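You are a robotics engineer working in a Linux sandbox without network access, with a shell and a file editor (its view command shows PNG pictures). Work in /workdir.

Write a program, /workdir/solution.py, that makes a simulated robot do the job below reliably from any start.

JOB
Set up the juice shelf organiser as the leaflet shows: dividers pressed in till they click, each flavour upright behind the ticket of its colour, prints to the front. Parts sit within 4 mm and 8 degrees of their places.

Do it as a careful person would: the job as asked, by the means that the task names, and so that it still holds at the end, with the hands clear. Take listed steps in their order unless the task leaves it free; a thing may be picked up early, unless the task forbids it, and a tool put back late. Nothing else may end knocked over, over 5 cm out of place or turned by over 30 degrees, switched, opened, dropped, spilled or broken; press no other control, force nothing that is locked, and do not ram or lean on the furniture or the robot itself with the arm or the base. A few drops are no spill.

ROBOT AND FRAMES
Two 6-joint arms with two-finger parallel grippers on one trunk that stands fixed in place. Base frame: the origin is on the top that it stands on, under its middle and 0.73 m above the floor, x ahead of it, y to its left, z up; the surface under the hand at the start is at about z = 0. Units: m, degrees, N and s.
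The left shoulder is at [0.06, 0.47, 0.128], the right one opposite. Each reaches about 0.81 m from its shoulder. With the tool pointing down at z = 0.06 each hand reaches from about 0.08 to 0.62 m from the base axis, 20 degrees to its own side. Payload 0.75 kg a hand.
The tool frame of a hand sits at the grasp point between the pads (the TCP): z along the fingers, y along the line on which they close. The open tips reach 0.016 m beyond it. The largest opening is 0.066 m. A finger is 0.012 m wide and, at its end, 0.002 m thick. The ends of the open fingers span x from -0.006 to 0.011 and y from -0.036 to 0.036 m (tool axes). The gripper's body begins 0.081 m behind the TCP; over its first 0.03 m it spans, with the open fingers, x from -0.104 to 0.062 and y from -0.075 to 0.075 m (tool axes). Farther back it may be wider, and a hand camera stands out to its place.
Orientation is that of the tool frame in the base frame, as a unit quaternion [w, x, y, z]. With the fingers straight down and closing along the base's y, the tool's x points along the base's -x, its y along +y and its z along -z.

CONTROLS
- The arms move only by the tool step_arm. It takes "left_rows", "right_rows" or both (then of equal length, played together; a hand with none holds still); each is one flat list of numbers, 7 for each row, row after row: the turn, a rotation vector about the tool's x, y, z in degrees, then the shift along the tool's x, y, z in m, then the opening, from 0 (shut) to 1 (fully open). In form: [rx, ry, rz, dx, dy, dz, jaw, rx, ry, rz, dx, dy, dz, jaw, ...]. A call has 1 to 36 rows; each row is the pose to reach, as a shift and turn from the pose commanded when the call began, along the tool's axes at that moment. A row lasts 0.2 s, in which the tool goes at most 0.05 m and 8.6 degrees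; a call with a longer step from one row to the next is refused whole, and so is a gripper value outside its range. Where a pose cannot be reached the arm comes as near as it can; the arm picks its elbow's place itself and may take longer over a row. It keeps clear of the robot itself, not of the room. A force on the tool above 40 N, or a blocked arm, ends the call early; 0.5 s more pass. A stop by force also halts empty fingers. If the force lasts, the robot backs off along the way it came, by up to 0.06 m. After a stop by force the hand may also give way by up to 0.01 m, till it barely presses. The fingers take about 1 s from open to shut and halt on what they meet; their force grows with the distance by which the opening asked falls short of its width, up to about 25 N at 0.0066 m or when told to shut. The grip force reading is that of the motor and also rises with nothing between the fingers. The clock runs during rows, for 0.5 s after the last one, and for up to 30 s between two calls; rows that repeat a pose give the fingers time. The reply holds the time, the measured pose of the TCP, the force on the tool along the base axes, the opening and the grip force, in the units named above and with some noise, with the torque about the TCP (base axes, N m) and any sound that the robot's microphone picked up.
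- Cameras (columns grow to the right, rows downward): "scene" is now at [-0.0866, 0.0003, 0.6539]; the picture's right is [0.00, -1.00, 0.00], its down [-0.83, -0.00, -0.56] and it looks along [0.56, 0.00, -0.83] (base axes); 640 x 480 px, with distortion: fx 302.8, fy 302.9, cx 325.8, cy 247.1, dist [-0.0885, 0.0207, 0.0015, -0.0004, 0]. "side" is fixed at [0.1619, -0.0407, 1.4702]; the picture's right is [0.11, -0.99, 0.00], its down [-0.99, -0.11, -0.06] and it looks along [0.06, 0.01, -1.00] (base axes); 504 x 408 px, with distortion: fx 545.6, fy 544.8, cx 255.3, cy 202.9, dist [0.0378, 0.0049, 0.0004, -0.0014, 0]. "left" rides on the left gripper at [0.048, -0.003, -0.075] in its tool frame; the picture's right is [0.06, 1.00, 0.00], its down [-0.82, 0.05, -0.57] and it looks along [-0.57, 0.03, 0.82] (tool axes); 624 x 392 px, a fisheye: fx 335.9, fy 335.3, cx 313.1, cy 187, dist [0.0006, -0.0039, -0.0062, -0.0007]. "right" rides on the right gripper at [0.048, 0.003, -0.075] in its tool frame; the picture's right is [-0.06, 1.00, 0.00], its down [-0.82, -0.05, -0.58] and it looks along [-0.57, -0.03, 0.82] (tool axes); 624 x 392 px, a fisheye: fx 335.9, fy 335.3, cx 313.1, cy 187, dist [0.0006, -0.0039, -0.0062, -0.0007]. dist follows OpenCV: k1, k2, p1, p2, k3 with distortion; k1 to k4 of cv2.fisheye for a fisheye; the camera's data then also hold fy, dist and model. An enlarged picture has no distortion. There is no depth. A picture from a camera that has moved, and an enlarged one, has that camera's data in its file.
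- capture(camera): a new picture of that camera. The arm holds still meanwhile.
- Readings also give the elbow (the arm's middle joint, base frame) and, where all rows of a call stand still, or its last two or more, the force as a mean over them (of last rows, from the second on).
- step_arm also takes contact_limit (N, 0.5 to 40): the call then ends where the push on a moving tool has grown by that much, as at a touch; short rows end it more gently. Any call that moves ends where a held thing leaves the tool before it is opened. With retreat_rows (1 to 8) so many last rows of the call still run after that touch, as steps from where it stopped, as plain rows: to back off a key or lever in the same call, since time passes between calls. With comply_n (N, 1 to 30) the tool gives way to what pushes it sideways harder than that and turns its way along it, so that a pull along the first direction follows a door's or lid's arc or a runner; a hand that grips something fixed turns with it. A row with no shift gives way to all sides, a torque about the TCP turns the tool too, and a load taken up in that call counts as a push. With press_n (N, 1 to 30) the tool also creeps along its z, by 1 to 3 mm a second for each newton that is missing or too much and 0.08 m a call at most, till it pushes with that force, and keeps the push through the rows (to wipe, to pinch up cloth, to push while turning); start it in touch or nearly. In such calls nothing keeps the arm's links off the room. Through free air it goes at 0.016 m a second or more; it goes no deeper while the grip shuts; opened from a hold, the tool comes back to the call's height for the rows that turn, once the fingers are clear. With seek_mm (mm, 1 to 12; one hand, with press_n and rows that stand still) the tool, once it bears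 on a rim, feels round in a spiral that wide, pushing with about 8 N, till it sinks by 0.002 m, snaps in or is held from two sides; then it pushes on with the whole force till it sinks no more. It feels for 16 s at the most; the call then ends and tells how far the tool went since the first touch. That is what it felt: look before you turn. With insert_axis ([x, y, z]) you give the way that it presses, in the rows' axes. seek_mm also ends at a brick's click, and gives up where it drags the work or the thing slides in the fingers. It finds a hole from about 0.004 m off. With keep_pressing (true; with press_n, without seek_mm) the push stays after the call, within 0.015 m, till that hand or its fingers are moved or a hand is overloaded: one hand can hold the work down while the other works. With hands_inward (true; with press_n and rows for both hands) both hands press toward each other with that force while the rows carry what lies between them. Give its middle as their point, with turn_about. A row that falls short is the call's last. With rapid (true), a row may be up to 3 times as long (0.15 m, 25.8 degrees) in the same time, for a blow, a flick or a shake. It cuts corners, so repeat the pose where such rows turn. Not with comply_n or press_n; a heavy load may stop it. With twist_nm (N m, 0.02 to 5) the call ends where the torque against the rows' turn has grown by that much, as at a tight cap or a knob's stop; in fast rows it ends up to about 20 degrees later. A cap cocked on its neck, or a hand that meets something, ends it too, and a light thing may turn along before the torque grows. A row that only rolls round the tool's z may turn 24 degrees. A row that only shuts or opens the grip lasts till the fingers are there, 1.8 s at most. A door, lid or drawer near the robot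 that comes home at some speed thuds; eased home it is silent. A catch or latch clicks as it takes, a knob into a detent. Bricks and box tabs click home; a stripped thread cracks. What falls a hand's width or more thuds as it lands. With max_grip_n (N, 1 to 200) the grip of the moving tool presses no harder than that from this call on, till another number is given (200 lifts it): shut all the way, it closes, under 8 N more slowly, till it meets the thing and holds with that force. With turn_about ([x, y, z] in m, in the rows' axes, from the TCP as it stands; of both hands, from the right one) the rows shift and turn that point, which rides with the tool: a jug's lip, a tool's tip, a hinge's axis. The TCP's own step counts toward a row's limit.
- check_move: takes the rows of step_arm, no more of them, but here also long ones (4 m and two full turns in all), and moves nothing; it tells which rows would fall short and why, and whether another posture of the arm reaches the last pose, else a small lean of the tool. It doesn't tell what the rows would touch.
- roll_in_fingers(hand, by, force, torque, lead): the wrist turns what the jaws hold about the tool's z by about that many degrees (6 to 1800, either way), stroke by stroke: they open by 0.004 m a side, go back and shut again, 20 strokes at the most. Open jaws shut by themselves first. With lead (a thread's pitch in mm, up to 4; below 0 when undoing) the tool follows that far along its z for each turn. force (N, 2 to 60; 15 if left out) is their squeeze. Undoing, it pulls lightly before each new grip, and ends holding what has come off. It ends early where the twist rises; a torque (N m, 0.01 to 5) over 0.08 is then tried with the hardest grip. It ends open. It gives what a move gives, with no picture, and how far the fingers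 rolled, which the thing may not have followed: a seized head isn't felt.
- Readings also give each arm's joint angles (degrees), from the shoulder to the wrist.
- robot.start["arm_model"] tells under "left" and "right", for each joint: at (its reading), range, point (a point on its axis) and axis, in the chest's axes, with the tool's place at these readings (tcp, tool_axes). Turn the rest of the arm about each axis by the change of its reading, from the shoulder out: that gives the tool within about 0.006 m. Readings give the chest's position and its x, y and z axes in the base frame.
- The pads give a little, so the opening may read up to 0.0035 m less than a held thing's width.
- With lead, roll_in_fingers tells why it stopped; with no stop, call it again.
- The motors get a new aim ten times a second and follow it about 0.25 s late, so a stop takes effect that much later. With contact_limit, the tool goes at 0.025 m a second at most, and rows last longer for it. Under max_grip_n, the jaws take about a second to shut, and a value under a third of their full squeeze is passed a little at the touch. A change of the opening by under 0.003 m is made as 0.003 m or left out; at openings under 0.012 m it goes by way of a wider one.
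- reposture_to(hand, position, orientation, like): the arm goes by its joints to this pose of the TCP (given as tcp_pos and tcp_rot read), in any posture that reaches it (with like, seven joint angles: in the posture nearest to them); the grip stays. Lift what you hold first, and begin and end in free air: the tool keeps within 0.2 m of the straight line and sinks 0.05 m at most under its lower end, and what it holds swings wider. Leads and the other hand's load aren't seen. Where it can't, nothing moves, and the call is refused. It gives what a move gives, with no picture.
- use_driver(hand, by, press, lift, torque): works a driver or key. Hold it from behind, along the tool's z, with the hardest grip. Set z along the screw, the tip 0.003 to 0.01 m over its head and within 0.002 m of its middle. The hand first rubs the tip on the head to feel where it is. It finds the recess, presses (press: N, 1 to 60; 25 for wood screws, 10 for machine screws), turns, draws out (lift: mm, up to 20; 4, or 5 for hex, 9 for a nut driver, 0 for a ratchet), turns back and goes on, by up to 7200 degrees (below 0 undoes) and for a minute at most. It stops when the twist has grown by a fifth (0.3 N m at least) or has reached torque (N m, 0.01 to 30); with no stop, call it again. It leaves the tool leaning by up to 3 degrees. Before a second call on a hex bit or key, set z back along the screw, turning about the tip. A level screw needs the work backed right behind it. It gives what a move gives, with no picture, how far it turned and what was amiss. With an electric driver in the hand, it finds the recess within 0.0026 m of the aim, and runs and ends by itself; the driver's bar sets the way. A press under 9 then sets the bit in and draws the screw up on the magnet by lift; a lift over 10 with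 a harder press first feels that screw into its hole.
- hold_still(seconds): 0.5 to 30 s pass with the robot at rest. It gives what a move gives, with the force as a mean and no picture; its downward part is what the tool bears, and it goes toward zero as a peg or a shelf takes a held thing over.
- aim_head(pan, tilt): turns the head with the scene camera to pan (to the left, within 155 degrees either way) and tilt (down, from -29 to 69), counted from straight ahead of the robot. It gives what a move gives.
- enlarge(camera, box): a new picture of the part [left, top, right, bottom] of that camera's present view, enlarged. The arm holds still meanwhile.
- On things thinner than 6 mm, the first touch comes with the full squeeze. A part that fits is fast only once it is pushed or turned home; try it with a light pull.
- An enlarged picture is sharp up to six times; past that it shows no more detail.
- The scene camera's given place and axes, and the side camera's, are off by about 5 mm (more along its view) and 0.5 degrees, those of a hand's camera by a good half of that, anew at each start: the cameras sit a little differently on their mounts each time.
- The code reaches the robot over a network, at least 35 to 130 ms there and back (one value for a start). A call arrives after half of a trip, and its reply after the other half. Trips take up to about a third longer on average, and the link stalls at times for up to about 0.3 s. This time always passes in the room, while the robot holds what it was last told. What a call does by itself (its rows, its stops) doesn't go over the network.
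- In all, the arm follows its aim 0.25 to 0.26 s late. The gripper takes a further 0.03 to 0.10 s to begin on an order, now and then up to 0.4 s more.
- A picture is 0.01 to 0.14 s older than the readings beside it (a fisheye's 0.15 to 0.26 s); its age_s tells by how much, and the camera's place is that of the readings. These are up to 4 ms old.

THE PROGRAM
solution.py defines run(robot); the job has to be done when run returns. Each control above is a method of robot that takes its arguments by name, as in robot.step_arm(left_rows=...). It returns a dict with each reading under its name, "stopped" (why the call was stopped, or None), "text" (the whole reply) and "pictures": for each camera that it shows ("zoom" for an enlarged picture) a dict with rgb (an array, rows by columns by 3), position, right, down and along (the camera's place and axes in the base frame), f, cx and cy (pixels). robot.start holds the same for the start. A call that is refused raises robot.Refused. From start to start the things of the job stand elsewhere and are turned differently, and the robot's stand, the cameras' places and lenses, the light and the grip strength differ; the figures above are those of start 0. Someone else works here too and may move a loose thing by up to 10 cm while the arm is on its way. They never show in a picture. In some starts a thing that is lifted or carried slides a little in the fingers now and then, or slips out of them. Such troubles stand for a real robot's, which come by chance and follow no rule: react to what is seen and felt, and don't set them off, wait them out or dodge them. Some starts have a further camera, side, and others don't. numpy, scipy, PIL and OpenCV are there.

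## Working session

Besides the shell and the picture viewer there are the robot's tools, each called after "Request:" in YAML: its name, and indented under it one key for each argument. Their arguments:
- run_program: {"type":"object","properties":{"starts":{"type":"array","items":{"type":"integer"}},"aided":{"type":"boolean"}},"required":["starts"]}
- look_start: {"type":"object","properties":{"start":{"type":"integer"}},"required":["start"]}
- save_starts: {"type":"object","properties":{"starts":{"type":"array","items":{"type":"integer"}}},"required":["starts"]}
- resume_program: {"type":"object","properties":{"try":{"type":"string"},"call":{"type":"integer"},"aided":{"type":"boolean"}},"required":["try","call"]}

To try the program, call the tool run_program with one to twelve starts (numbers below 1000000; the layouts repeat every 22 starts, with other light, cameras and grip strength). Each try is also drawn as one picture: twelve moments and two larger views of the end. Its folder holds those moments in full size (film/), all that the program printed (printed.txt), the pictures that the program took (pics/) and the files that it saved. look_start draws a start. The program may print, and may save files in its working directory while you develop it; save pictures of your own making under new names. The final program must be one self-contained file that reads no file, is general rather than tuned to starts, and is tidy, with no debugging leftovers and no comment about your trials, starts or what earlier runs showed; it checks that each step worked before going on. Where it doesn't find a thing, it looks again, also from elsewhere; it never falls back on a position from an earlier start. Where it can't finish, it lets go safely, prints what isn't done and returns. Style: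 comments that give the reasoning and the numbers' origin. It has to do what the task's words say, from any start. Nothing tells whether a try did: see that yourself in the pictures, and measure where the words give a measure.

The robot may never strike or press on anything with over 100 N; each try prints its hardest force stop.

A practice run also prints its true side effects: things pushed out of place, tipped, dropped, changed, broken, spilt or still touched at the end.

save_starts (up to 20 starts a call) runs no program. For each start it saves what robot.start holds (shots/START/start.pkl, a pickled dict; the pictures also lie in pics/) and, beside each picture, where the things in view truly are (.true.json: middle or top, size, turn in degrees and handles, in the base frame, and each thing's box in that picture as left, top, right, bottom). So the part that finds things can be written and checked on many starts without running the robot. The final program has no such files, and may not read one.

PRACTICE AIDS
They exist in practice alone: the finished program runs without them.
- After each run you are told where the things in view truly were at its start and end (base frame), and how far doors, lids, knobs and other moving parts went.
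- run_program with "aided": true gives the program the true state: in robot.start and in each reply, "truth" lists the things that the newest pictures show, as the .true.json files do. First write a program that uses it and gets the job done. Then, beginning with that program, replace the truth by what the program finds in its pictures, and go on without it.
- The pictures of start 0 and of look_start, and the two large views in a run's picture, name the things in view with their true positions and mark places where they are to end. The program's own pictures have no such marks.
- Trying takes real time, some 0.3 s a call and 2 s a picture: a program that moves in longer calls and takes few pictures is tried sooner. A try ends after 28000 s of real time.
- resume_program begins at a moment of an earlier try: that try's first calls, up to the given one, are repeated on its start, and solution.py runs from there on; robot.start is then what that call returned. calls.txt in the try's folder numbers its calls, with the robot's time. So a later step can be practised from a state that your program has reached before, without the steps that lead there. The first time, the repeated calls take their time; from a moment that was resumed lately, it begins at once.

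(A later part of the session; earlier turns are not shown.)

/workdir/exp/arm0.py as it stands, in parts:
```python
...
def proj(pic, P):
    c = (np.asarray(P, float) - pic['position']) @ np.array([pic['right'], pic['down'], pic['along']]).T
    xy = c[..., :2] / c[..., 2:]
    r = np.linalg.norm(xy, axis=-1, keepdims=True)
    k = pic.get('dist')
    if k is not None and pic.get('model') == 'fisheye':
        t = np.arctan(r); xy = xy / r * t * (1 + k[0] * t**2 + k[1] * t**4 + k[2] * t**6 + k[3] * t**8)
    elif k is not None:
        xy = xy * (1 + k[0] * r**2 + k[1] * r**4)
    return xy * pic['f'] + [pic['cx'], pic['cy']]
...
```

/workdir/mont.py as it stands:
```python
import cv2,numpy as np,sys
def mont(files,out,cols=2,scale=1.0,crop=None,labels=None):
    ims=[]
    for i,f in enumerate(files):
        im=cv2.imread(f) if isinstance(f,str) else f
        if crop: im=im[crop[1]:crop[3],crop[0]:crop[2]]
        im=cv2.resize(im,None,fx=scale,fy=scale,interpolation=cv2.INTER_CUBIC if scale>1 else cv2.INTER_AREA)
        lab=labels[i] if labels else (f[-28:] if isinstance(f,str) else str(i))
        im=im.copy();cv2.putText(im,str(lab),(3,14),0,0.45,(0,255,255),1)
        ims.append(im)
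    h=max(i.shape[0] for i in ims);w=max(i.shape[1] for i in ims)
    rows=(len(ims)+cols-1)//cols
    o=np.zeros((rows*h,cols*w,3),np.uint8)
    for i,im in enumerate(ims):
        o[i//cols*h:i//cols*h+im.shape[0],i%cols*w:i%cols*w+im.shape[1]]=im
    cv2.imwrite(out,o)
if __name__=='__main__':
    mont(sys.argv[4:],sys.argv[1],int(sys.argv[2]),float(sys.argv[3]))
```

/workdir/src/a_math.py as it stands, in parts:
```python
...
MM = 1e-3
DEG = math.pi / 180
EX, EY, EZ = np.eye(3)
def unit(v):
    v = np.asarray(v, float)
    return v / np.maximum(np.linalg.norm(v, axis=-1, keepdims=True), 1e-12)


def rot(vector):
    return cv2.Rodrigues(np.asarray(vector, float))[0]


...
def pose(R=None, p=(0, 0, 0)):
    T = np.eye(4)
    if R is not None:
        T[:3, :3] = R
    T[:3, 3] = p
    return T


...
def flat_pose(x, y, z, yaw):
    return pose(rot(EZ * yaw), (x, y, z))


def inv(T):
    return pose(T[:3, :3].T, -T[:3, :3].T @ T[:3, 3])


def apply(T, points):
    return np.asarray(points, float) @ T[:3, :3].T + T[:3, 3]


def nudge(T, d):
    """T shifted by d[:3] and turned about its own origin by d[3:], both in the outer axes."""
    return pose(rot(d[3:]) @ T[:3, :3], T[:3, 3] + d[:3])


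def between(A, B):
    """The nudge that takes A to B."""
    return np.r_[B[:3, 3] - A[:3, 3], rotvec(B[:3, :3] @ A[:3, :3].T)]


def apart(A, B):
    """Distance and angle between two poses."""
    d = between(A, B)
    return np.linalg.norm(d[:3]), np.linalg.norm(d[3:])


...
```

View /workdir/v/a.png

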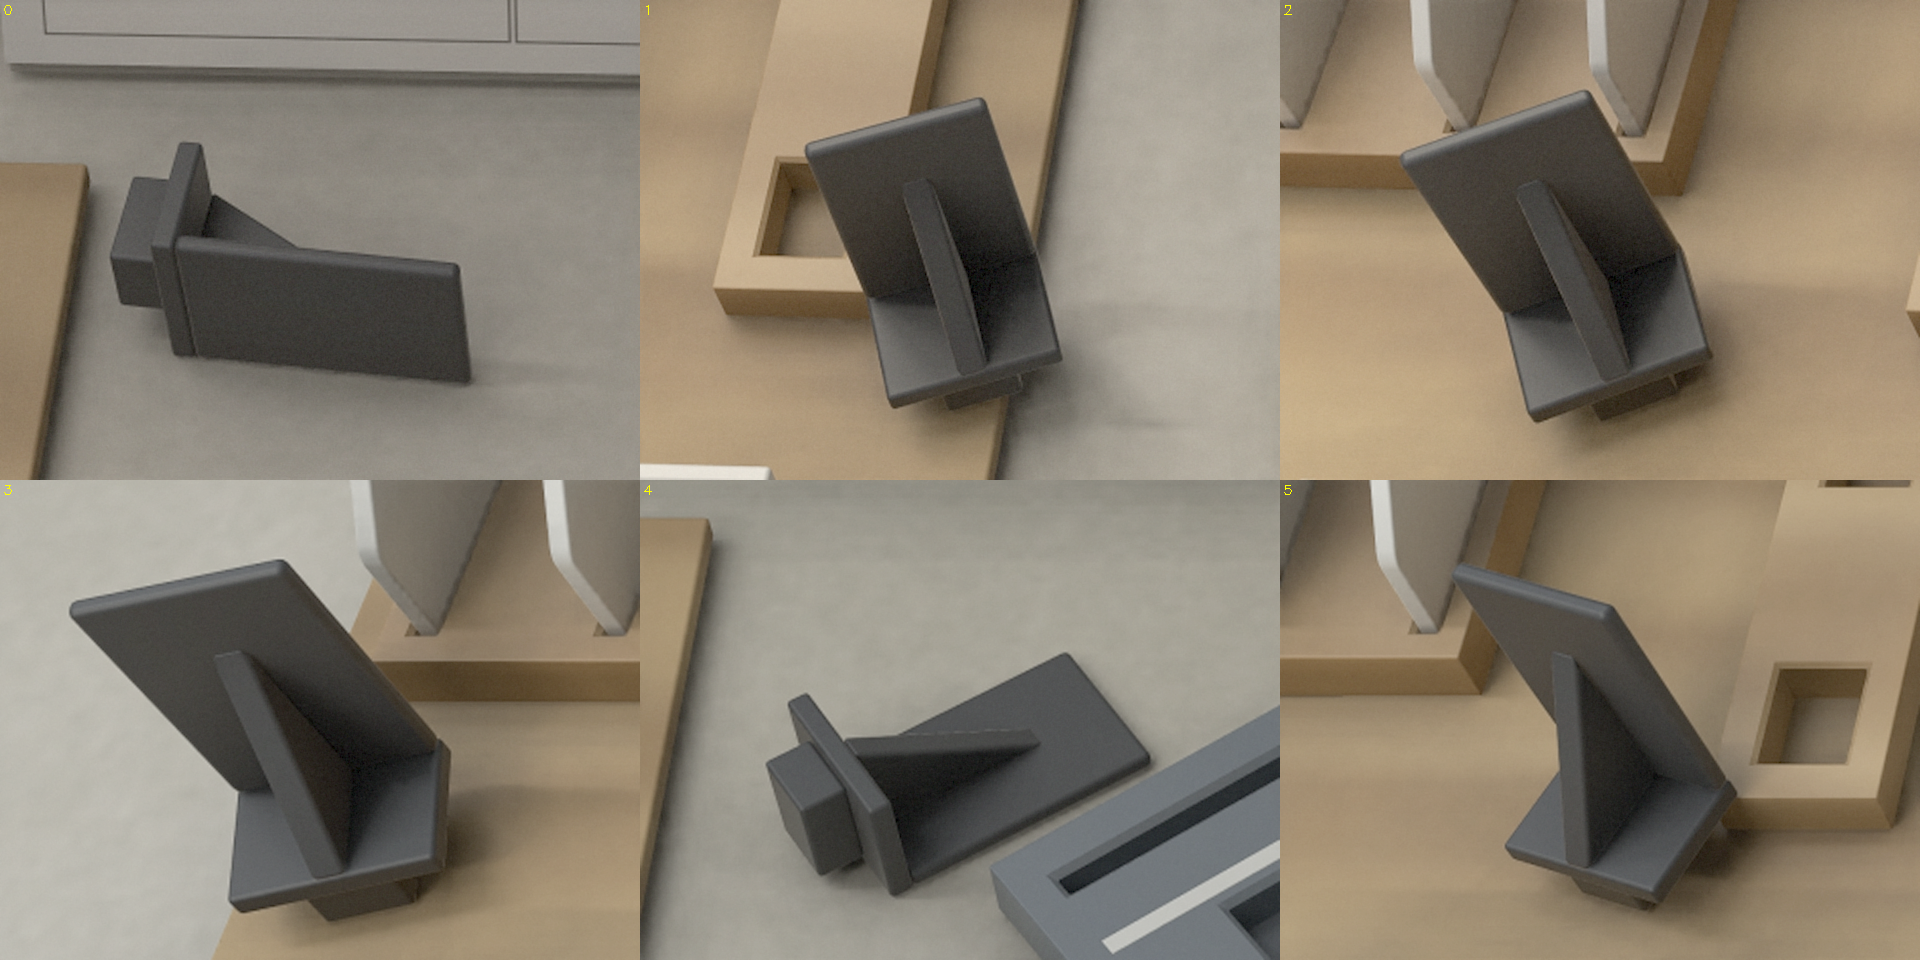

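View /workdir/v/b.png

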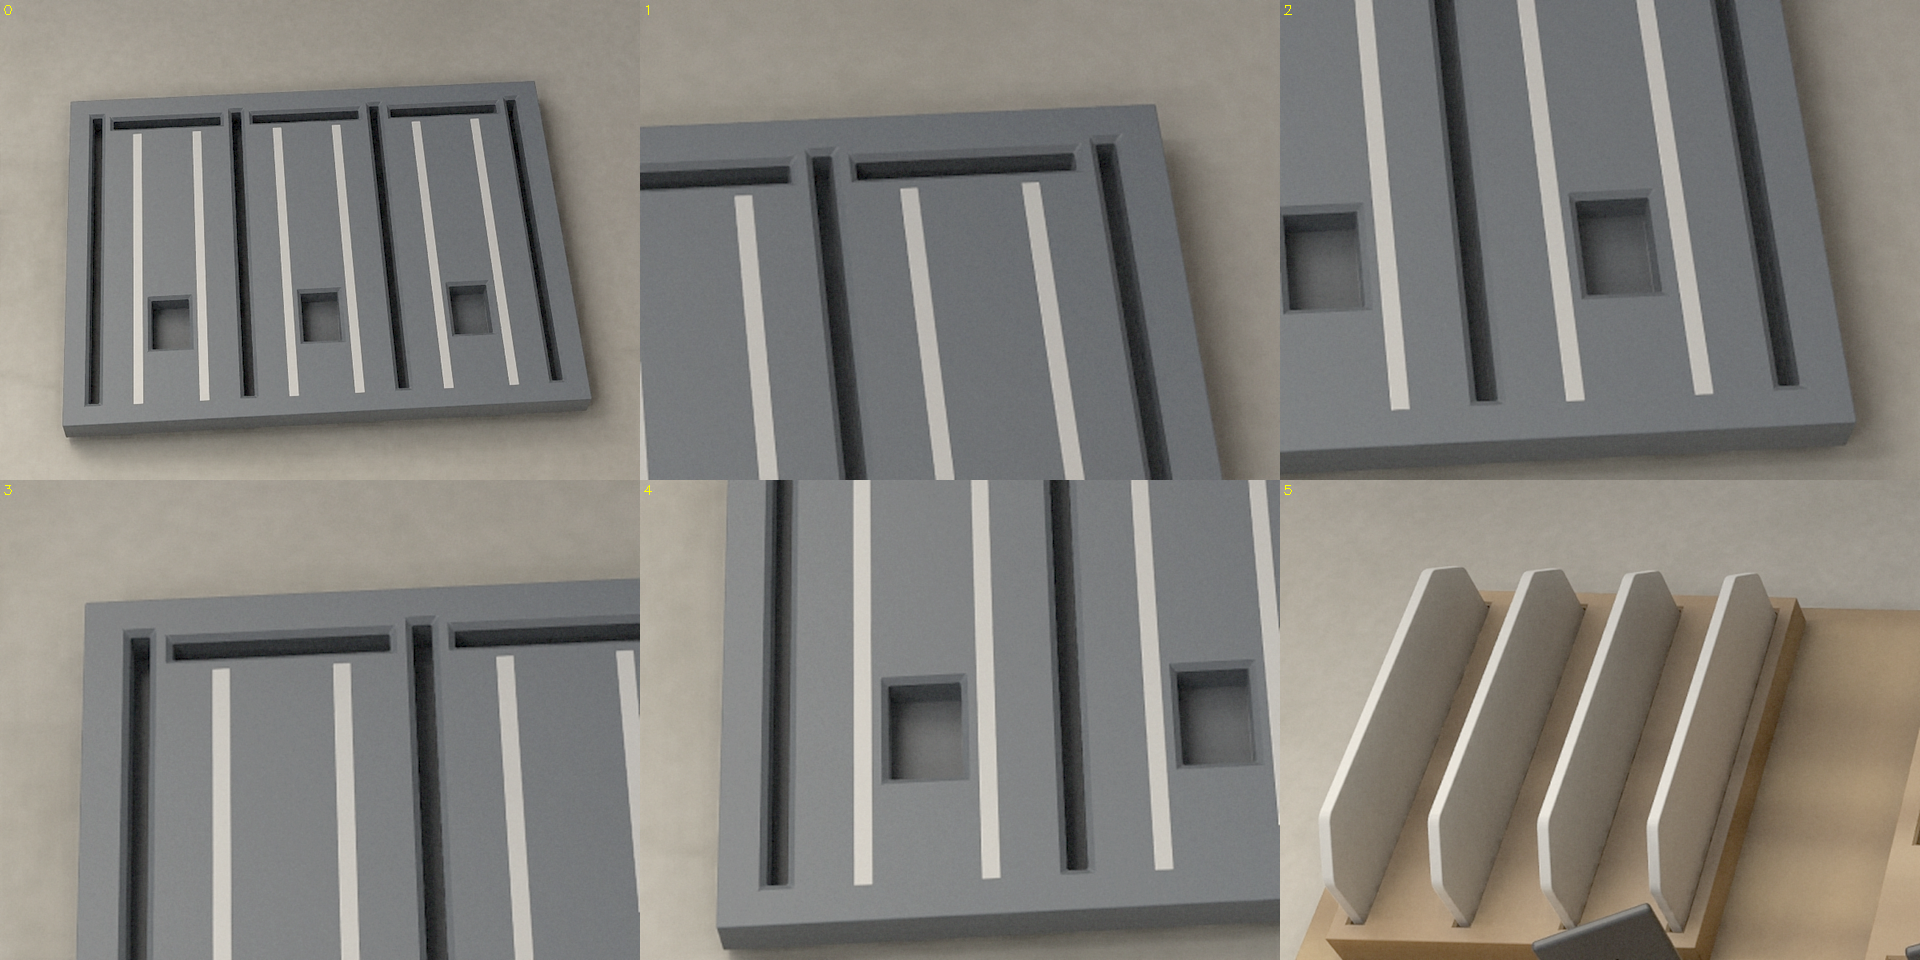

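```bash
cd /workdir; cat > dev.py <<'E'
import json,glob,pickle,sys,os
exec(open('/workdir/src/a_math.py').read())
from mont import mont
np.set_printoptions(precision=2,suppress=True,linewidth=170)
def load(f):
    p=json.load(open(f.replace('.png','.json')))
    for k in ('position','right','down','along'): p[k]=np.array(p[k])
    p['rgb']=cv2.imread(f)[:,:,::-1].copy()
    return p
def gam(im,g=0.6): return (255*(im/255.)**g).astype(np.uint8)
def zooms(run): return [load(f) for f in sorted(glob.glob(f'/workdir/runs/{run}/pics/*zoom.png'))]
E
python3 - <<'E'
from dev import *
Z=zooms('005_start20')
def K(p): return np.array([[p['f'],0,p['cx']],[0,p['f'],p['cy']],[0,0,1]])
# corners of top in pic 3 (deck yaw 95: front far)
im=np.array([[70.5,102],[535,80.5],[590.5,398.5],[63,425.5]],float)
ob=np.array([[112,-80,0],[-112,-80,0],[-112,80,0],[112,80,0]],float)
ok,rv,tv=cv2.solvePnP(ob,im,K(Z[3]),None)
print(cv2.projectPoints(ob,rv,tv,K(Z[3]),None)[0].reshape(-1,2)-im, tv.T)
R=cv2.Rodrigues(rv)[0]
s=8
acc=np.zeros((170*s,234*s,3));w=np.zeros((170*s,234*s,1))
for p in Z[4:8]:
    H=K(p)@np.c_[R[:,0],R[:,1],tv]@np.array([[1/s,0,-117],[0,-1/s,85],[0,0,1]])
    acc+=cv2.warpPerspective(p['rgb'],H,(234*s,170*s),flags=cv2.INTER_CUBIC|cv2.WARP_INVERSE_MAP,borderMode=cv2.BORDER_REPLICATE)*(m:=cv2.warpPerspective(np.ones((480,640)),H,(234*s,170*s),flags=cv2.INTER_NEAREST|cv2.WARP_INVERSE_MAP)[...,None]); w+=m
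o=gam((acc/np.maximum(w,1e-6)).astype(np.uint8))[:,:,::-1].copy()
g=o.mean(2)
def edges(v,x0,sg):
    d=np.gradient(cv2.GaussianBlur(v[:,None].astype(float),(1,0),0,sigmaY=1.2)[:,0])
    from scipy.signal import find_peaks
    pk,_=find_peaks(abs(d),height=0.8)
    return ' '.join(f'{x0+sg*i/s:.1f}({d[i]:+.0f})' for i in pk)
for y in (20,40,-64,-68):
    r=int((85-y)*s); print('y',y,edges(g[r-8:r+8].mean(0),-117,1))
for x in (-99,-80,-66,0,33):
    c=int((117+x)*s); print('x',x,edges(g[:,c-5:c+5].mean(1),85,-1))
cv2.imwrite('v/a.png',cv2.resize(o,None,fx=.6,fy=.6,interpolation=cv2.INTER_AREA))
E
```

```text
[[ 0.75 -0.29]
 [-0.66 -0.03]
 [ 0.33 -0.02]
 [-0.41  0.3 ]] [[ 19.46 111.32 703.6 ]]
y 20 -115.6(-1) -114.9(-1) -112.1(+5) -101.5(-9) -100.1(-3) -98.8(-3) -97.9(-1) -97.4(-1) -96.8(+10) -95.5(+7) -83.0(-1) -82.4(+18) -81.8(-1) -78.2(-17) -77.6(+2) -54.2(+16) -50.9(+2) -50.2(-18) -49.5(+1) -37.0(-1) -35.4(-10) -34.5(-2) -33.6(-2) -32.8(-2) -32.2(-2) -30.6(+10) -29.4(+8) -16.8(-2) -16.1(+17) -12.0(-17) -11.4(+2) 11.5(-1) 12.1(+18) 12.8(-1) 15.5(+3) 16.1(-20) 16.8(+1) 29.2(-3) 30.8(-10) 32.6(-2) 33.5(-2) 34.2(-1) 34.9(-1) 35.5(+12) 36.4(-1) 37.0(+11) 49.6(-1) 50.2(+18) 50.9(-1) 53.6(+2) 54.2(-17) 78.4(+15) 79.1(-1) 81.8(+1) 82.4(-18) 83.0(+1) 95.5(-5) 96.9(-9) 98.0(-2) 98.8(-4) 99.9(-2) 100.5(+5) 101.5(+7) 102.6(-1) 103.2(+11) 112.4(+4) 115.2(+1)
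y 40 -116.1(-1) -115.2(-2) -114.0(-1) -113.1(-1) -112.1(+5) -101.5(-10) -100.4(-3) -99.5(-1) -98.8(-1) -97.9(-2) -96.8(+9) -95.6(+8) -83.0(-1) -82.4(+16) -79.0(+1) -78.2(-17) -77.6(+1) -74.5(-7) -72.8(+4) -72.2(-3) -64.6(-1) -63.0(-1) -61.9(-1) -60.9(-2) -60.2(-2) -58.8(-2) -57.8(+8) -56.4(+8) -54.9(-2) -54.4(+19) -50.2(-18) -49.6(+2) -35.4(-9) -33.8(-1) -32.5(-2) -31.6(-2) -30.8(+12) -30.0(-2) -29.4(+10) -16.9(-1) -16.2(+16) -12.6(+1) -12.0(-17) -10.0(-2) -8.2(-5) -7.6(+4) -7.0(-2) 3.5(-2) 5.1(-2) 6.5(-2) 7.6(-2) 8.4(+9) 10.0(+8) 10.5(-1) 11.5(-1) 12.0(+16) 15.5(+1) 16.1(-19) 16.8(+2) 29.2(-4) 30.9(-11) 32.4(-2) 33.2(-3) 34.9(-2) 35.4(+13) 37.0(+9) 49.6(-2) 50.1(+17) 54.2(-19) 54.9(+2) 56.4(-5) 57.6(+1) 58.1(-2) 68.4(-1) 69.5(-1) 70.5(-2) 71.6(-2) 72.2(-3) 74.4(+8) 76.1(+12) 76.8(-1) 77.6(-2) 78.2(+17) 82.4(-18) 82.9(+1) 95.4(-5) 96.8(-8) 99.0(-4) 100.5(+5) 101.5(+10) 102.6(-1) 103.1(+12) 111.9(-1) 112.4(+8) 113.0(-1)
y -64 -116.8(-1) -115.6(-1) -113.9(-1) -111.8(+3) -101.1(-9) -99.9(-4) -99.2(-3) -98.0(-2) -97.1(-2) -96.5(+12) -95.2(+8) -92.2(-1) -91.2(-7) -90.0(-5) -87.9(+1) -87.4(-1) -86.9(+1) -86.0(+1) -85.6(-1) -85.1(+1) -83.8(-1) -82.2(-1) -78.0(+1) -77.4(-1) -76.9(+1) -76.5(-1) -75.9(+1) -74.8(-1) -73.5(-1) -73.0(+1) -68.0(-1) -65.5(-1) -63.5(+1) -62.2(-1) -61.8(+1) -61.2(-2) -60.5(+1) -60.0(-1) -59.2(+1) -58.8(-1) -52.9(+1) -50.2(-1) -47.9(-1) -43.8(-1) -42.9(-1) -42.2(+1) -41.9(-1) -41.0(-3) -40.5(+14) -39.9(-1) -39.1(+7) -36.8(-1) -35.1(-8) -34.0(-6) -32.6(-1) -32.2(+1) -31.2(-4) -30.6(+14) -29.1(+8) -26.9(-1) -25.2(-7) -24.6(-6) -17.9(-1) -3.8(-1) 3.0(-1) 3.8(+1) 9.4(+1) 14.2(+1) 15.1(-1) 17.2(-1) 18.6(-1) 19.1(+1) 20.0(+1) 20.5(-1) 21.1(-1) 23.2(-1) 24.2(+1) 24.9(-2) 25.6(+14) 26.2(-1) 27.2(+10) 27.9(-1) 29.5(-2) 31.0(-17) 32.1(+1) 32.5(-1) 33.1(+1) 33.6(-2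) 34.6(+1) 34.9(-3) 35.5(+14) 36.4(-1) 37.1(+8) 39.2(-3) 40.1(+1) 40.9(-13) 41.6(+1) 52.0(+1) 54.4(-1) 54.9(+1) 56.5(-1) 57.9(-1) 59.2(+1) 59.8(-1) 61.5(+1) 70.1(+1) 71.4(-1) 74.1(-1) 76.4(+1) 85.5(-1) 88.2(-1) 89.8(-1) 90.6(-1) 91.6(+7) 92.8(-1) 93.4(+9) 95.5(-5) 97.1(-20) 97.6(+3) 98.1(-1) 98.8(+1) 100.8(+7) 101.6(+8) 103.2(+10) 112.6(+5) 113.9(+1)
y -68 -116.1(-1) -114.4(-1) -112.1(-2) -111.6(+2) -102.2(-1) -101.1(-7) -100.2(-3) -98.5(-1) -97.1(-1) -96.5(+9) -95.2(+7) -93.4(-1) -91.1(-5) -89.0(-1) -72.5(-1) -68.4(-1) -55.9(-1) -53.4(+1) -52.6(-1) -51.2(+1) -50.0(+1) -47.9(-1) -47.1(+1) -46.5(-1) -40.6(+3) -39.8(-3) -39.1(+7) -37.0(-1) -35.1(-8) -31.8(-1) -31.1(-2) -30.6(+10) -29.1(+8) -28.5(-1) -27.1(-1) -25.2(-6) 16.5(-1) 17.4(+1) 19.0(-1) 24.4(-1) 25.6(+4) 26.4(-1) 27.1(+7) 29.2(-3) 30.9(-12) 32.5(-2) 34.0(-2) 34.9(-1) 35.5(+12) 37.1(+9) 37.8(-1) 39.2(-2) 41.0(-8) 43.4(+1) 59.4(+1) 68.5(+1) 69.4(+1) 69.9(-1) 70.4(+1) 91.6(+4) 92.8(-2) 93.4(+11) 95.6(-5) 97.1(-15) 97.6(+3) 99.8(-1) 100.8(-2) 101.5(+10) 103.4(+11) 112.5(+6) 115.9(+1)
x -99 84.8(+1) 81.1(+1) 80.0(+6) 78.0(+1) 72.1(-4) 71.1(-14) 70.5(+1) 66.6(+1) 66.1(-1) 65.0(+1) 64.2(-1) 63.5(-1) 63.1(+1) 62.1(-1) 60.6(-1) 60.1(+1) 58.2(+1) 56.9(-1) 50.6(+1) 43.8(-1) 42.4(+1) 41.0(-1) 40.4(-1) 39.9(+1) 38.8(-1) 38.2(+1) 37.8(-1) 37.1(+1) 36.1(-1) 34.9(-1) 33.1(-1) 31.6(+1) 29.1(-1) 28.6(+1) 24.6(-1) 24.2(+1) 17.5(-1) 16.9(+1) 12.4(+1) -5.2(-1) -8.6(+1) -11.1(+1) -14.8(-1) -15.6(+1) -19.0(+1) -20.4(-1) -22.4(-1) -23.1(+1) -24.5(-1) -25.2(-1) -26.0(+1) -28.5(+1) -31.5(-1) -34.4(-1) -37.5(+1) -39.1(+1) -42.2(+1) -44.9(+1) -46.1(-1) -46.6(+1) -47.2(-1) -48.6(+1) -50.9(-1) -52.0(+2) -52.6(-1) -54.4(+1) -56.6(-1) -57.2(+1) -58.1(-1) -59.0(+1) -59.4(-1) -60.2(-1) -61.8(+1) -62.9(-1) -65.8(+1) -67.4(+2) -69.9(+8) -72.2(+2) -76.0(-1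) -79.1(-1) -80.1(+5)
x -80 82.2(+1) 80.0(+7) 72.8(-1) 72.0(+15) 71.2(-1) -60.5(-14) -61.1(+2) -62.4(-3) -63.1(-14) -63.8(+2) -64.8(+2) -67.8(+9) -68.5(-1) -70.1(+3) -80.0(+5)
x -66 82.8(+1) 80.0(+7) 49.0(-4) 48.0(-2) 45.2(+1) 43.4(-1) 35.6(-1) 32.9(-1) 30.9(-1) 29.6(-2) 25.2(+10) 24.6(-1) 23.1(+3) -31.4(+1) -63.0(-12) -64.0(+2) -65.4(+1) -67.8(+9) -70.2(+2) -80.1(+5) -81.2(+1) -83.9(+1)
x 0 80.0(+8) 48.9(-4) 48.0(-2) 35.2(-1) 31.2(-1) 29.8(-3) 25.2(+9) 23.0(+5) -63.1(-12) -63.9(+2) -64.8(+2) -67.8(+9) -70.4(+4) -79.5(-1) -80.1(+5)
x 33 84.9(-1) 82.1(+1) 80.8(-1) 80.1(+10) 72.1(-5) 71.2(-12) 70.1(-1) 68.2(-1) 58.6(-1) 57.2(+1) 56.9(-1) 54.6(+1) 53.9(-1) 53.4(+1) 49.1(-1) 46.6(-1) 44.4(+1) 37.8(+1) 37.2(-1) 36.8(+1) 24.0(-1) 23.6(+1) 18.4(+1) 17.5(-1) 17.0(+1) 6.1(-1) 5.5(+1) 1.0(+1) -2.9(+1) -12.5(+1) -16.2(+1) -18.9(-1) -26.4(+1) -28.2(-1) -30.5(+1) -33.5(-1) -41.4(-1) -42.1(+1) -44.4(-1) -44.8(+1) -45.9(+1) -46.9(-2) -47.6(+1) -48.9(-1) -50.2(-1) -51.6(-1) -52.4(+1) -54.2(+1) -54.9(-1) -58.2(+2) -58.9(-2) -59.9(-2) -60.8(+1) -62.4(+1) -63.0(-1) -64.5(-1) -64.9(+1) -65.6(+1) -66.4(+1) -66.8(-1) -67.2(+3) -68.6(+1) -69.2(-1) -69.9(+10) -72.5(+5) -79.5(-1) -80.2(+4)
```

View /workdir/v/a.png

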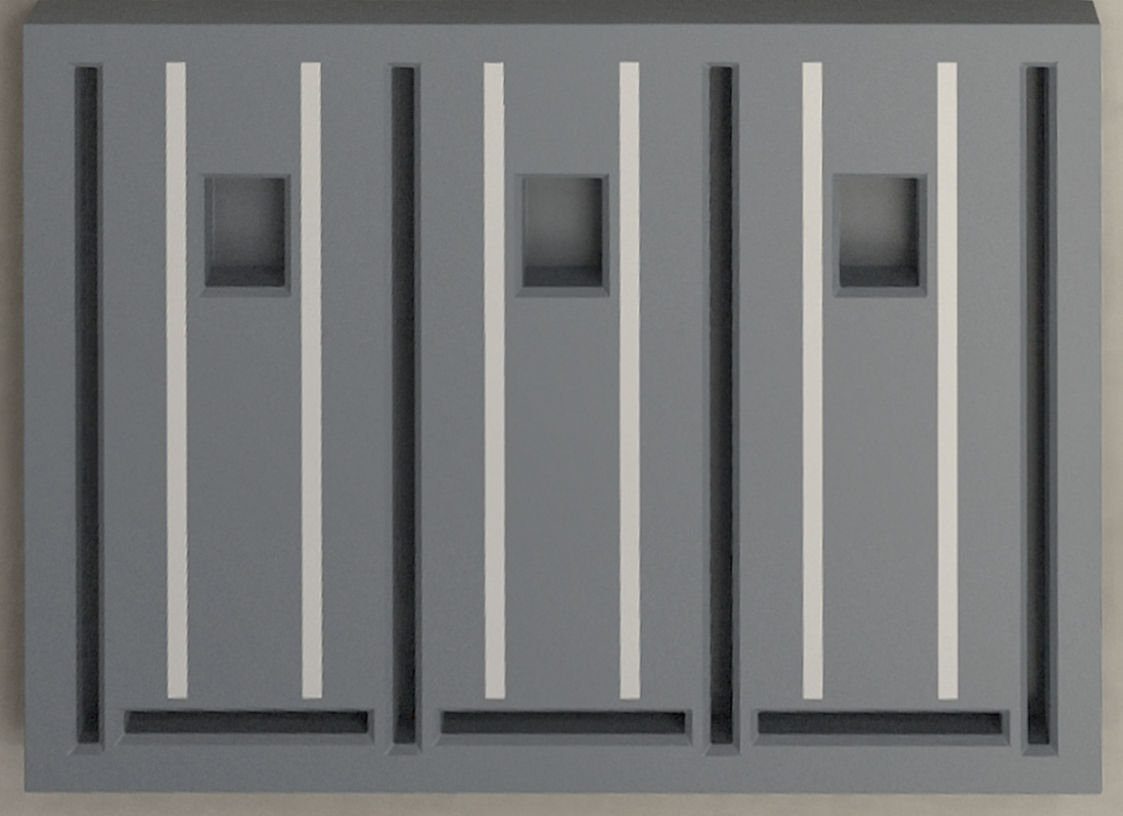

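```bash
cd /workdir
cat > src/b_vision.py <<'E'
# ------------------------------------------------------------------ shapes


class Solid:
    """A convex piece: the hull of some points, grown by the radius of its rounded edges."""

    def __init__(self, points, radius=0.0):
        self.core, self.radius = np.asarray(points, float), radius
        hull = ConvexHull(self.core)
        eq = hull.equations
        first = np.sort(np.unique(np.round(eq, 5) + 0.0, axis=0, return_index=True)[1])
        self.planes = eq[first] - [0, 0, 0, radius]
        self.triangles = [(self.core[s], e[:3]) for s, e in zip(hull.simplices, eq)]
        self.edges = []
        for i, others in enumerate(hull.neighbors):
            for k, j in enumerate(others):
                if i < j and eq[i, :3] @ eq[j, :3] < 0.9995:
                    a, b = self.core[np.delete(hull.simplices[i], k)]
                    self.edges.append((a, b, eq[i, :3], eq[j, :3]))
        self.middle = (self.core.min(0) + self.core.max(0)) / 2
        self.size = np.linalg.norm(self.core - self.middle, axis=1).max() + radius


def block(x0, x1, y0, y1, z0, z1, radius=0.0):
    """A box between the given faces, in millimetres."""
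    r = radius
    corners = list(itertools.product((x0 + r, x1 - r), (y0 + r, y1 - r), (z0 + r, z1 - r)))
    return Solid(np.array(corners) * MM, r * MM)


def prism(half_width, outline, radius=0.0):
    """A plate across x whose (y, z) outline is given in millimetres."""
    return Solid(np.array([(s * (half_width - radius), y, z) for y, z in outline for s in (-1, 1)]) * MM,
                 radius * MM)


def frame_lines(middle, u, v, shade=0):
    """The sides of a rectangle (middle and half sides in mm) that is drawn on the face looking along u x v.
    Shade is 1 where it is lighter than its surroundings, -1 where darker, else 0."""
    m, u, v = (np.array(a, float) * MM for a in (middle, u, v))
    n = unit(np.cross(u, v))
    return [(m + a - b, m + a + b, n, unit(a), shade) for a, b in ((u, v), (-u, v), (v, u), (-v, u))]


class Shape:
    """Convex pieces and drawn lines, with the points along their edges that are looked for in pictures."""
    PITCH = 1.5 * MM

    def __init__(self, solids, lines=(), shade=0):
        self.solids = solids
        self.corners = np.vstack([s.core + s.radius * np.sign(s.core - s.middle) for s in solids])
        self.middle = (self.corners.min(0) + self.corners.max(0)) / 2
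        self.size = np.linalg.norm(self.corners - self.middle, axis=1).max()
        rows = []
        edges = [(a, b, n1, n2, unit(n1 + n2), s.radius, k, shade)
                 for k, s in enumerate(solids) for a, b, n1, n2 in s.edges]
        for a, b, n1, n2, out, radius, k, sign in edges + [(a, b, n, n, o, 0, -1, s) for a, b, n, o, s in lines]:
            count = max(1, round(np.linalg.norm(b - a) / self.PITCH))
            for t in (np.arange(count) + 0.5) / count:
                rows.append(np.r_[a + t * (b - a), unit(b - a), n1, n2, out, radius, k, sign])
        self.samples = np.array(rows)
        self._skin = None

    @property
    def skin(self):
        """Points about 4 mm apart on the surface, and their normals."""
        if self._skin is None:
            rows = []
            for s in self.solids:
                for plane in s.planes:
                    n = plane[:3]
                    u = unit(np.cross(n, EX if abs(n[0]) < 0.9 else EY))
                    v = np.cross(n, u)
                    a, b = (np.linspace(w.min(), w.max(), 2 + int(np.ptp(w) / (4 * MM)))
                            for w in (s.core @ u, s.core @ v))
                    p = (a[:, None, None] * u + b[None, :, None] * v - plane[3] * n).reshape(-1, 3)
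                    p = p[depth_in(s.planes, p) < 0.2 * MM]
                    rows.append(np.c_[p, np.tile(n, (len(p), 1))])
            rims = self.samples[self.samples[:, 16] >= 0][::2]
            rows.append(np.c_[rims[:, :3] + rims[:, 15:16] * rims[:, 12:15], rims[:, 12:15]])
            self._skin = np.vstack(rows)
        return self._skin


def depth_in(planes, points):
    """Below zero inside a convex piece; outside, a lower bound of the distance to it."""
    return (planes[:, :3] @ points.T + planes[:, 3:]).max(0)


class Body:
    """A shape at a pose."""

    def __init__(self, shape, T, name=""):
        self.shape, self.T, self.name = shape, T, name

    @property
    def middle(self):
        return apply(self.T, self.shape.middle)

    @property
    def corners(self):
        return apply(self.T, self.shape.corners)


def hidden(points, eye, bodies, owner=None, pieces=None):
    """Which points lie behind a body, seen from the eye.  A point's own convex piece doesn't count."""
    out = np.zeros(len(points), bool)
    rays = unit(points - eye)
    for body in bodies:
        to = body.middle - eye
        near = np.flatnonzero(~out & (to @ to - np.maximum(rays @ to, 0) ** 2 < body.shape.size ** 2))
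        if not len(near):
            continue
        back = inv(body.T)
        p, e = apply(back, points[near]), apply(back, eye)
        for k, solid in enumerate(body.shape.solids):
            # Pieces are shrunk a little, so that an edge lying on one isn't hidden by it.
            at_p = solid.planes[:, :3] @ p.T + solid.planes[:, 3:] + 0.35 * MM
            rate = (solid.planes[:, :3] @ e + solid.planes[:, 3] + 0.35 * MM)[:, None] - at_p
            t = -at_p / np.where(np.abs(rate) < 1e-12, 1e-12, rate)
            enter = np.where(rate < -1e-12, t, 0).max(0).clip(0)
            hit = enter < np.where(rate >= -1e-12, t, 1).min(0).clip(None, 1)
            if body is owner:
                hit &= pieces[near] != k
            out[near[hit]] = True
    return out


# ------------------------------------------------------------------ pictures


def camera_pose(picture):
    axes = np.array([picture["right"], picture["down"], picture["along"]], float).T
    u, _, vt = np.linalg.svd(axes)
    return pose(u @ vt, picture["position"])


class View:
    """A picture without distortion.  Its camera sits at `mount` on `rig`, which has a pose T.
    `blockers` are the parts of the robot that may stand in the way."""

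    def __init__(self, rgb, f, centre, rig, mount=None, blockers=()):
        self.rgb, self.f, self.centre = rgb, f, np.array(centre, float)
        self.rig, self.mount, self.blockers = rig, np.eye(4) if mount is None else mount, list(blockers)
        self.size = np.array(rgb.shape[1::-1])
        self._levels = {}

    @property
    def T(self):
        return self.rig.T @ self.mount

    def level(self, blur):
        """Square roots of the colours, which even out dim and bright starts, smoothed by `blur` pixels."""
        if blur not in self._levels:
            roots = np.sqrt(self.rgb.astype(np.float32) + 2)
            roots /= max(4.0, float(np.percentile(roots[::4, ::4], 80)))
            self._levels[blur] = cv2.GaussianBlur(roots, (0, 0), blur)
        return self._levels[blur]

    def project(self, points):
        c = apply(inv(self.T), points)
        return c[..., :2] / np.maximum(c[..., 2:], 1e-3) * self.f + self.centre

    def rays(self, uv):
        uv = np.asarray(uv, float)
        return np.concatenate([(uv - self.centre) / self.f, np.ones(uv.shape[:-1] + (1,))], -1) @ self.T[:3, :3].T

    def on_level(self, uv, z):
        """Where the rays of pixels meet the height z."""
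        rays, eye = self.rays(uv), self.T[:3, 3]
        return eye + rays * ((z - eye[2]) / rays[..., 2])[..., None]

    def shows(self, uv, border=3):
        return ((uv > border) & (uv < self.size - 1 - border)).all(-1)


def lookup(image, uv):
    """The image at sub-pixel places; uv has the shape (rows, columns, 2)."""
    uv = uv.astype(np.float32)
    return cv2.remap(image, uv[..., 0], uv[..., 1], cv2.INTER_LINEAR, borderMode=cv2.BORDER_REPLICATE)


# ------------------------------------------------------------------ fitting shapes to pictures


class Outline:
    """The edge points of one body that one view should show, about `gap` pixels apart."""

    def __init__(self, view, body, others, gap=5.0, most=500):
        self.view, self.body = view, body
        T, eye = body.T, view.T[:3, 3]
        scale = view.f / np.linalg.norm(body.middle - eye)
        s = body.shape.samples[::max(1, round(gap / (Shape.PITCH * scale)))]
        sight = unit(apply(inv(T), eye) - s[:, :3])
        front1, front2 = (s[:, 6:9] * sight).sum(1), (s[:, 9:12] * sight).sum(1)
        keep = (np.maximum(front1, front2) > 0.03) & (np.abs((s[:, 3:6] * sight).sum(1)) < 0.97)
        keep &= (s[:, 16] >= 0) | (front1 > 0.15)
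        keep &= view.shows(view.project(apply(T, s[:, :3])), 4)
        s, sight, rim = s[keep], sight[keep], (np.minimum(front1, front2) <= 0.03)[keep]
        # A rounded edge is seen where the line of sight grazes it if it is a rim, else at its middle.
        across = unit(np.cross(s[:, 3:6], sight))
        across *= np.where((across * s[:, 12:15]).sum(1) < 0, -1, 1)[:, None]
        points = apply(T, s[:, :3] + s[:, 15:16] * np.where(rim[:, None], across, s[:, 12:15]))
        across = across @ T[:3, :3].T
        blockers = [b for b in others if b is not body] + view.blockers + [body]
        keep = np.flatnonzero(~hidden(points, eye, blockers, body, s[:, 16]) & (points[:, 2] > -3 * MM))
        keep = keep[np.linspace(0, len(keep) - 1, min(most, len(keep))).astype(int)]
        self.points, s, across = points[keep], s[keep], across[keep]
        self.drawn = s[:, 16] < 0
        beyond = self.points + 1.2 * MM * across + 0.2 * unit(self.points - eye)
        self.outer = rim[keep] & ~self.drawn & ~hidden(beyond, eye, [body])
        self.shade = np.where(self.drawn | self.outer, s[:, 17], 0)
        self.uv = view.project(self.points)
        along = unit(view.project(self.points + 0.2 * MM * s[:, 3:6] @ T[:3, :3].T) - self.uv)
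        self.normal = along[:, ::-1] * [1, -1]
        outward = view.project(self.points + 0.2 * MM * across) - self.uv
        self.normal *= np.where((self.normal * outward).sum(1) < 0, -1, 1)[:, None]

    def __len__(self):
        return len(self.points)

    def search(self, reach):
        """The three strongest edges within `reach` pixels across each point: offsets and strengths (0 to 1)."""
        step = 1.0 if reach <= 12 else 2.0
        offsets = np.arange(-math.ceil(reach / step) - 2, math.ceil(reach / step) + 3) * step
        line = self.uv[:, None] + offsets[None, :, None] * self.normal[:, None]
        side = 2.0 * self.normal[:, None, ::-1] * [1, -1]
        image = self.view.level(0.8 * step)
        profile = sum(lookup(image, line + k * side) for k in (-1, 0, 1)) / 3
        slope = (profile[:, 2:] - profile[:, :-2]) / 2
        size = np.linalg.norm(slope, axis=2)
        size[slope.sum(2) * self.shade[:, None] > 0] *= 0.15  # the wrong side is the lighter one
        a, b, c = size[:, :-2], size[:, 1:-1], size[:, 2:]
        peaks = np.where((b >= a) & (b > c), b, 0)
        place = offsets[2:-2] + step * 0.5 * (a - c) / np.minimum(a - 2 * b + c, -1e-9) * (peaks > 0)
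        best = np.argsort(-peaks / (1 + 0.5 * (offsets[2:-2] / reach) ** 2), axis=1)[:, :3]
        # Grain makes slopes of up to 0.008 a pixel; 0.04 is a plain edge.
        strength = np.clip((np.take_along_axis(peaks, best, 1) - 0.008) / 0.032, 0, 1)
        self.offsets, self.strength = np.take_along_axis(place, best, 1), np.sqrt(strength)

    def slopes(self, origin):
        """Pixels across the edge for each unit of a nudge of the points about `origin`."""
        T = self.view.T
        c = apply(inv(T), self.points)
        g = np.c_[self.normal, -(self.normal * c[:, :2]).sum(1) / c[:, 2]] * self.view.f / c[:, 2:]
        g = g @ T[:3, :3].T
        return np.c_[g, np.cross(self.points - origin, g)]

    def met(self, within=1.3):
        """For each point, how well the picture has an edge there (0 to 1)."""
        self.search(3)
        return (self.strength * np.exp(-0.5 * (self.offsets / within) ** 2)).max(1)


def near_to(item, T, metres, radians):
    """A belief that the pose of a body or rig is near T: spreads along and about the base axes."""
    spread = np.r_[np.broadcast_to(metres, 3), np.broadcast_to(radians, 3)]
    T = T.copy()
    return [item], lambda P: between(T, P) / spread


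def align(views, seen, others, free, beliefs, reaches=(12, 6, 3, 3), most=500):
    """Moves the bodies and rigs in `free` till the edges of the bodies in `seen` lie on those of the pictures.
    A belief is a list of free items and a function of their poses that gives errors in units of their spread.
    Returns the covariance of the nudges."""
    index = {id(item): slice(6 * k, 6 * k + 6) for k, item in enumerate(free)}
    count = 6 * len(free)
    H = np.eye(count)
    for reach in reaches:
        H0, g0 = np.eye(count), np.zeros(count)
        for items, errors in beliefs:
            poses = [item.T for item in items]
            e = errors(*poses)
            J = np.zeros((len(e), count))
            for k, item in enumerate(items):
                if id(item) in index:
                    J[:, index[id(item)]] = np.array(
                        [errors(*poses[:k], nudge(item.T, d), *poses[k + 1:]) - e for d in 1e-4 * np.eye(6)]).T / 1e-4
            H0, g0 = H0 + J.T @ J, g0 - J.T @ e
        rows, offsets, strength = [np.zeros((0, count))], [np.zeros((0, 3))], [np.zeros((0, 3))]
        for view, body in itertools.product(views, seen):
            if id(view.rig) not in index and id(body) not in index:
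                continue
            line = Outline(view, body, others, most=most)
            if len(line) < 4:
                continue
            line.search(reach)
            J = np.zeros((len(line), count))
            if id(body) in index:
                J[:, index[id(body)]] += line.slopes(body.T[:3, 3])
            if id(view.rig) in index:
                J[:, index[id(view.rig)]] -= line.slopes(view.rig.T[:3, 3])
            rows.append(J)
            offsets.append(line.offsets)
            # Creases inside a body are fainter and less sharply placed than rims and drawn lines.
            strength.append(line.strength * np.where(line.outer | line.drawn, 1.0, 0.5)[:, None])
        J, offsets, strength = np.vstack(rows), np.vstack(offsets), np.vstack(strength)
        d = np.zeros(count)
        for width in np.geomspace(0.6 * reach, max(0.7, 0.2 * reach), 6):
            miss = offsets - (J @ d)[:, None]
            weight = strength / (1 + (miss / width) ** 2) ** 2
            pick = weight.argmax(1)[:, None]
            w = np.take_along_axis(weight, pick, 1)[:, 0] / max(1.5, width) ** 2
            H = H0 + (J * w[:, None]).T @ J
            d = np.linalg.solve(H, g0 + J.T @ (w * np.take_along_axis(offsets, pick, 1)[:, 0]))
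        for item in free:
            item.T = nudge(item.T, d[index[id(item)]])
    return np.linalg.inv(H)


def support(views, body, others, within=1.3):
    """The share of a body's rims and drawn lines that the pictures bear out, and how many points tell so."""
    met = []
    for view in views:
        line = Outline(view, body, others)
        if len(line):
            met.append(line.met(within)[line.outer | line.drawn])
    met = np.concatenate(met + [np.zeros(0)])
    return (float(met.mean()) if len(met) else 0.0), len(met)


def slide(view, seen, others, reach, rolls=(0.0,), scales=(1.0,), count=1):
    """Coarse search: the best shifts, rolls and scalings of the bodies' outlines in the picture, within `reach`
    pixels.  Each comes as the pose that the camera would have, were it the camera that is off."""
    lines = [Outline(view, body, others, gap=8, most=250) for body in seen]
    lines = [line for line in lines if len(line)]
    if not lines:
        return []
    clear = np.concatenate([line.outer | line.drawn for line in lines])
    uv, normal, points, shade = (np.concatenate([getattr(line, key) for line in lines])[clear]
                                 for key in ("uv", "normal", "points", "shade"))
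    if len(uv) < 8:
        return []
    k = 3  # the search runs on a picture this many times smaller
    small = cv2.resize(view.level(1.6), None, fx=1 / k, fy=1 / k, interpolation=cv2.INTER_AREA)
    gx, gy = (cv2.Sobel(small, cv2.CV_32F, i, 1 - i, scale=1 / 8) for i in (1, 0))
    r = math.ceil(reach / k)
    maps = []
    for angle in np.arange(12) * math.pi / 6:
        g = gx * math.cos(angle) + gy * math.sin(angle)
        total = np.sqrt((gx * gx + gy * gy).sum(2))
        size = np.sqrt((g * g).sum(2))
        size = np.minimum(size / 0.05, 1) * (size / (total + 1e-6)) ** 3
        size = np.stack([size, size * (g.sum(2) > 0)])
        maps.append(np.pad(size, ((0, 0), (2 * r + 40,) * 2, (2 * r + 40,) * 2), constant_values=0.15))
    middle, found = uv.mean(0), []
    for roll, scale in itertools.product(rolls, scales):
        R = rot(EZ * roll)[:2, :2]
        moved = middle + scale * (uv - middle) @ R.T
        n = normal @ R.T * np.where(shade > 0, -1, 1)[:, None]
        bins = np.round(np.arctan2(n[:, 1], n[:, 0]) / (math.pi / 6)).astype(int) % 12
        cells = np.clip(np.round((moved + 0.5) / k - 0.5).astype(int), -30, view.size // k + 30) + r + 40
        score = sum(maps[b][int(s != 0), y:y + 2 * r + 1, x:x + 2 * r + 1] for b, s, (x, y) in zip(bins, shade, cells))
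        tops = np.argwhere(score == cv2.dilate(score, np.ones((5, 5))))
        for y, x in tops[np.argsort(-score[tuple(tops.T)])[:count]]:
            found.append((score[y, x] / len(uv), roll, scale, k * np.array([x - r, y - r])))
    out = []
    T, target = view.T, points.mean(0)
    for score, roll, scale, offset in sorted(found, key=lambda f: -f[0]):
        if all(np.linalg.norm(offset - other) > 4 * k for _, other in out) and len(out) < count:
            was, now = unit(view.rays(middle)), unit(view.rays(middle + offset))
            R = rot(np.cross(now, was)) @ rot(-roll * now)
            eye = target + (T[:3, 3] - target) / scale
            out.append((pose(R @ T[:3, :3], eye), offset))
    return [T for T, _ in out]


E
cat > src/c_parts.py <<'E'
LANES = (-66, 0, 66)
SLOTS = (-99, -33, 33, 99)
def deck_shape():
    lines = []
    for x in LANES:
        for side in (-14, 14):
            lines += frame_lines((x + side, 6, 16.2), (2, 0, 0), (0, 66, 0), 1)
    for x in SLOTS:
        lines += frame_lines((x, 0, 14.4), (2.3, 0, 0), (0, 70.3, 0), -1)
    for x in LANES:
        lines += frame_lines((x, -66, 14.4), (25.3, 0, 0), (0, 2.3, 0), -1)
        lines += frame_lines((x, 36, 14.4), (8.3, 0, 0), (0, 11.3, 0), -1)
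    return Shape([block(-112, 112, -80, 80, 0, 16)], lines)
E
cat >> dev.py <<'E'
for _f in ('b_vision','c_parts'): exec(open(f'/workdir/src/{_f}.py').read())
class Rig:
    def __init__(s,T): s.T=T
def mkview(p,rig=None): return View(p['rgb'],p['f'],(p['cx'],p['cy']),rig or Rig(camera_pose(p)))
def draw(view,bodies,others=None,s=1.5,g=0.6,gap=3):
    im=cv2.resize(gam(view.rgb,g)[:,:,::-1].copy(),None,fx=s,fy=s,interpolation=cv2.INTER_CUBIC)
    for b in bodies:
        l=Outline(view,b,bodies if others is None else others,gap=gap,most=3000)
        if not len(l): continue
        m=l.met()
        for uv,k in zip(l.uv,m):
            cv2.circle(im,tuple(int(round(x*16)) for x in ((uv+.5)*s-.5)),12,(0,255,0) if k>.4 else (0,0,255),-1,cv2.LINE_AA,4)
    return im
U=np.array([MM]*3+[DEG]*3)
E
sed -i 's/            if body is owner:\n//' src/b_vision.py
cat > exp/k1.py <<'E'
from dev import *
import time
deck=deck_shape()
out={}
for run in ('005_start20','005_start0'):
    log,tr=pickle.load(open(f'runs/{run}/log.pkl','rb'))
    Z=zooms(run); d=[t for t in tr if t['name']=='lane deck'][0]
    D=Body(deck,flat_pose(*d['centre'][:2],0,d['yaw']*DEG))
    rig=Rig(camera_pose(Z[3])); V=[mkview(p,rig) for p in Z[3:8]]
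    T0=rig.T.copy()
    rig.T=slide(V[0],[D],[],60,[-.02,0,.02])[0]
    align(V[:1],[D],[],[rig],[near_to(rig,T0,.01,2*DEG)])
    C=align(V,[D],[],[rig],[near_to(rig,T0,.01,2*DEG)],(6,3,3))
    print(run,between(T0,rig.T)/U,np.sqrt(np.diag(C))/U,support(V,D,[]))
    ims=[draw(V[0],[D],s=1)]
    for l in log:
        v=mkview(l['pic']); T0=v.T.copy(); t=time.time(); best=None
        for T in slide(v,[D],[],90,np.arange(-6,7,2)*DEG,(.92,1,1.08),3):
            v.rig.T=T
            align([v],[D],[],[v.rig],[near_to(v.rig,T0,.03,6*DEG)],(20,12,6,3,3))
            s=support([v],D,[])
            if best is None or s[0]*s[1]>best[0]: best=(s[0]*s[1],s,v.rig.T)
        v.rig.T=best[2]
        mount=inv(l['read'])@T0
        true=v.rig.T@inv(mount)
        l['true']=true; l['sup']=best[1]; l['mount']=mount
        print(l['hand'],'%.2f'%best[1][0],best[1][1],between(l['read'],true)/U,np.round(l['q']/DEG),'%.1f'%(time.time()-t))
        if len(ims)<6: ims.append(draw(v,[D],s=.9))
        del l['pic']
    out[run]=log
    mont(ims,f'v/{run}.png',3)
pickle.dump(out,open('exp/kin1.pkl','wb'))
E
export OMP_NUM_THREADS=1; PYTHONPATH=. python3 exp/k1.py 2>&1 | head -42
```

```text
Traceback (most recent call last):
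  File "/workdir/exp/k1.py", line 1, in <module>
    from dev import *
  File "/workdir/dev.py", line 2, in <module>
    exec(open('/workdir/src/a_math.py').read())
    ~~~~^^^^^^^^^^^^^^^^^^^^^^^^^^^^^^^^^^^^^^^
  File "<string>", line 4, in <module>
ModuleNotFoundError: No module named 'cv2'
```

View /workdir/v/005_start20.png

```text
The path /workdir/v/005_start20.png does not exist. Please provide a valid path.
```

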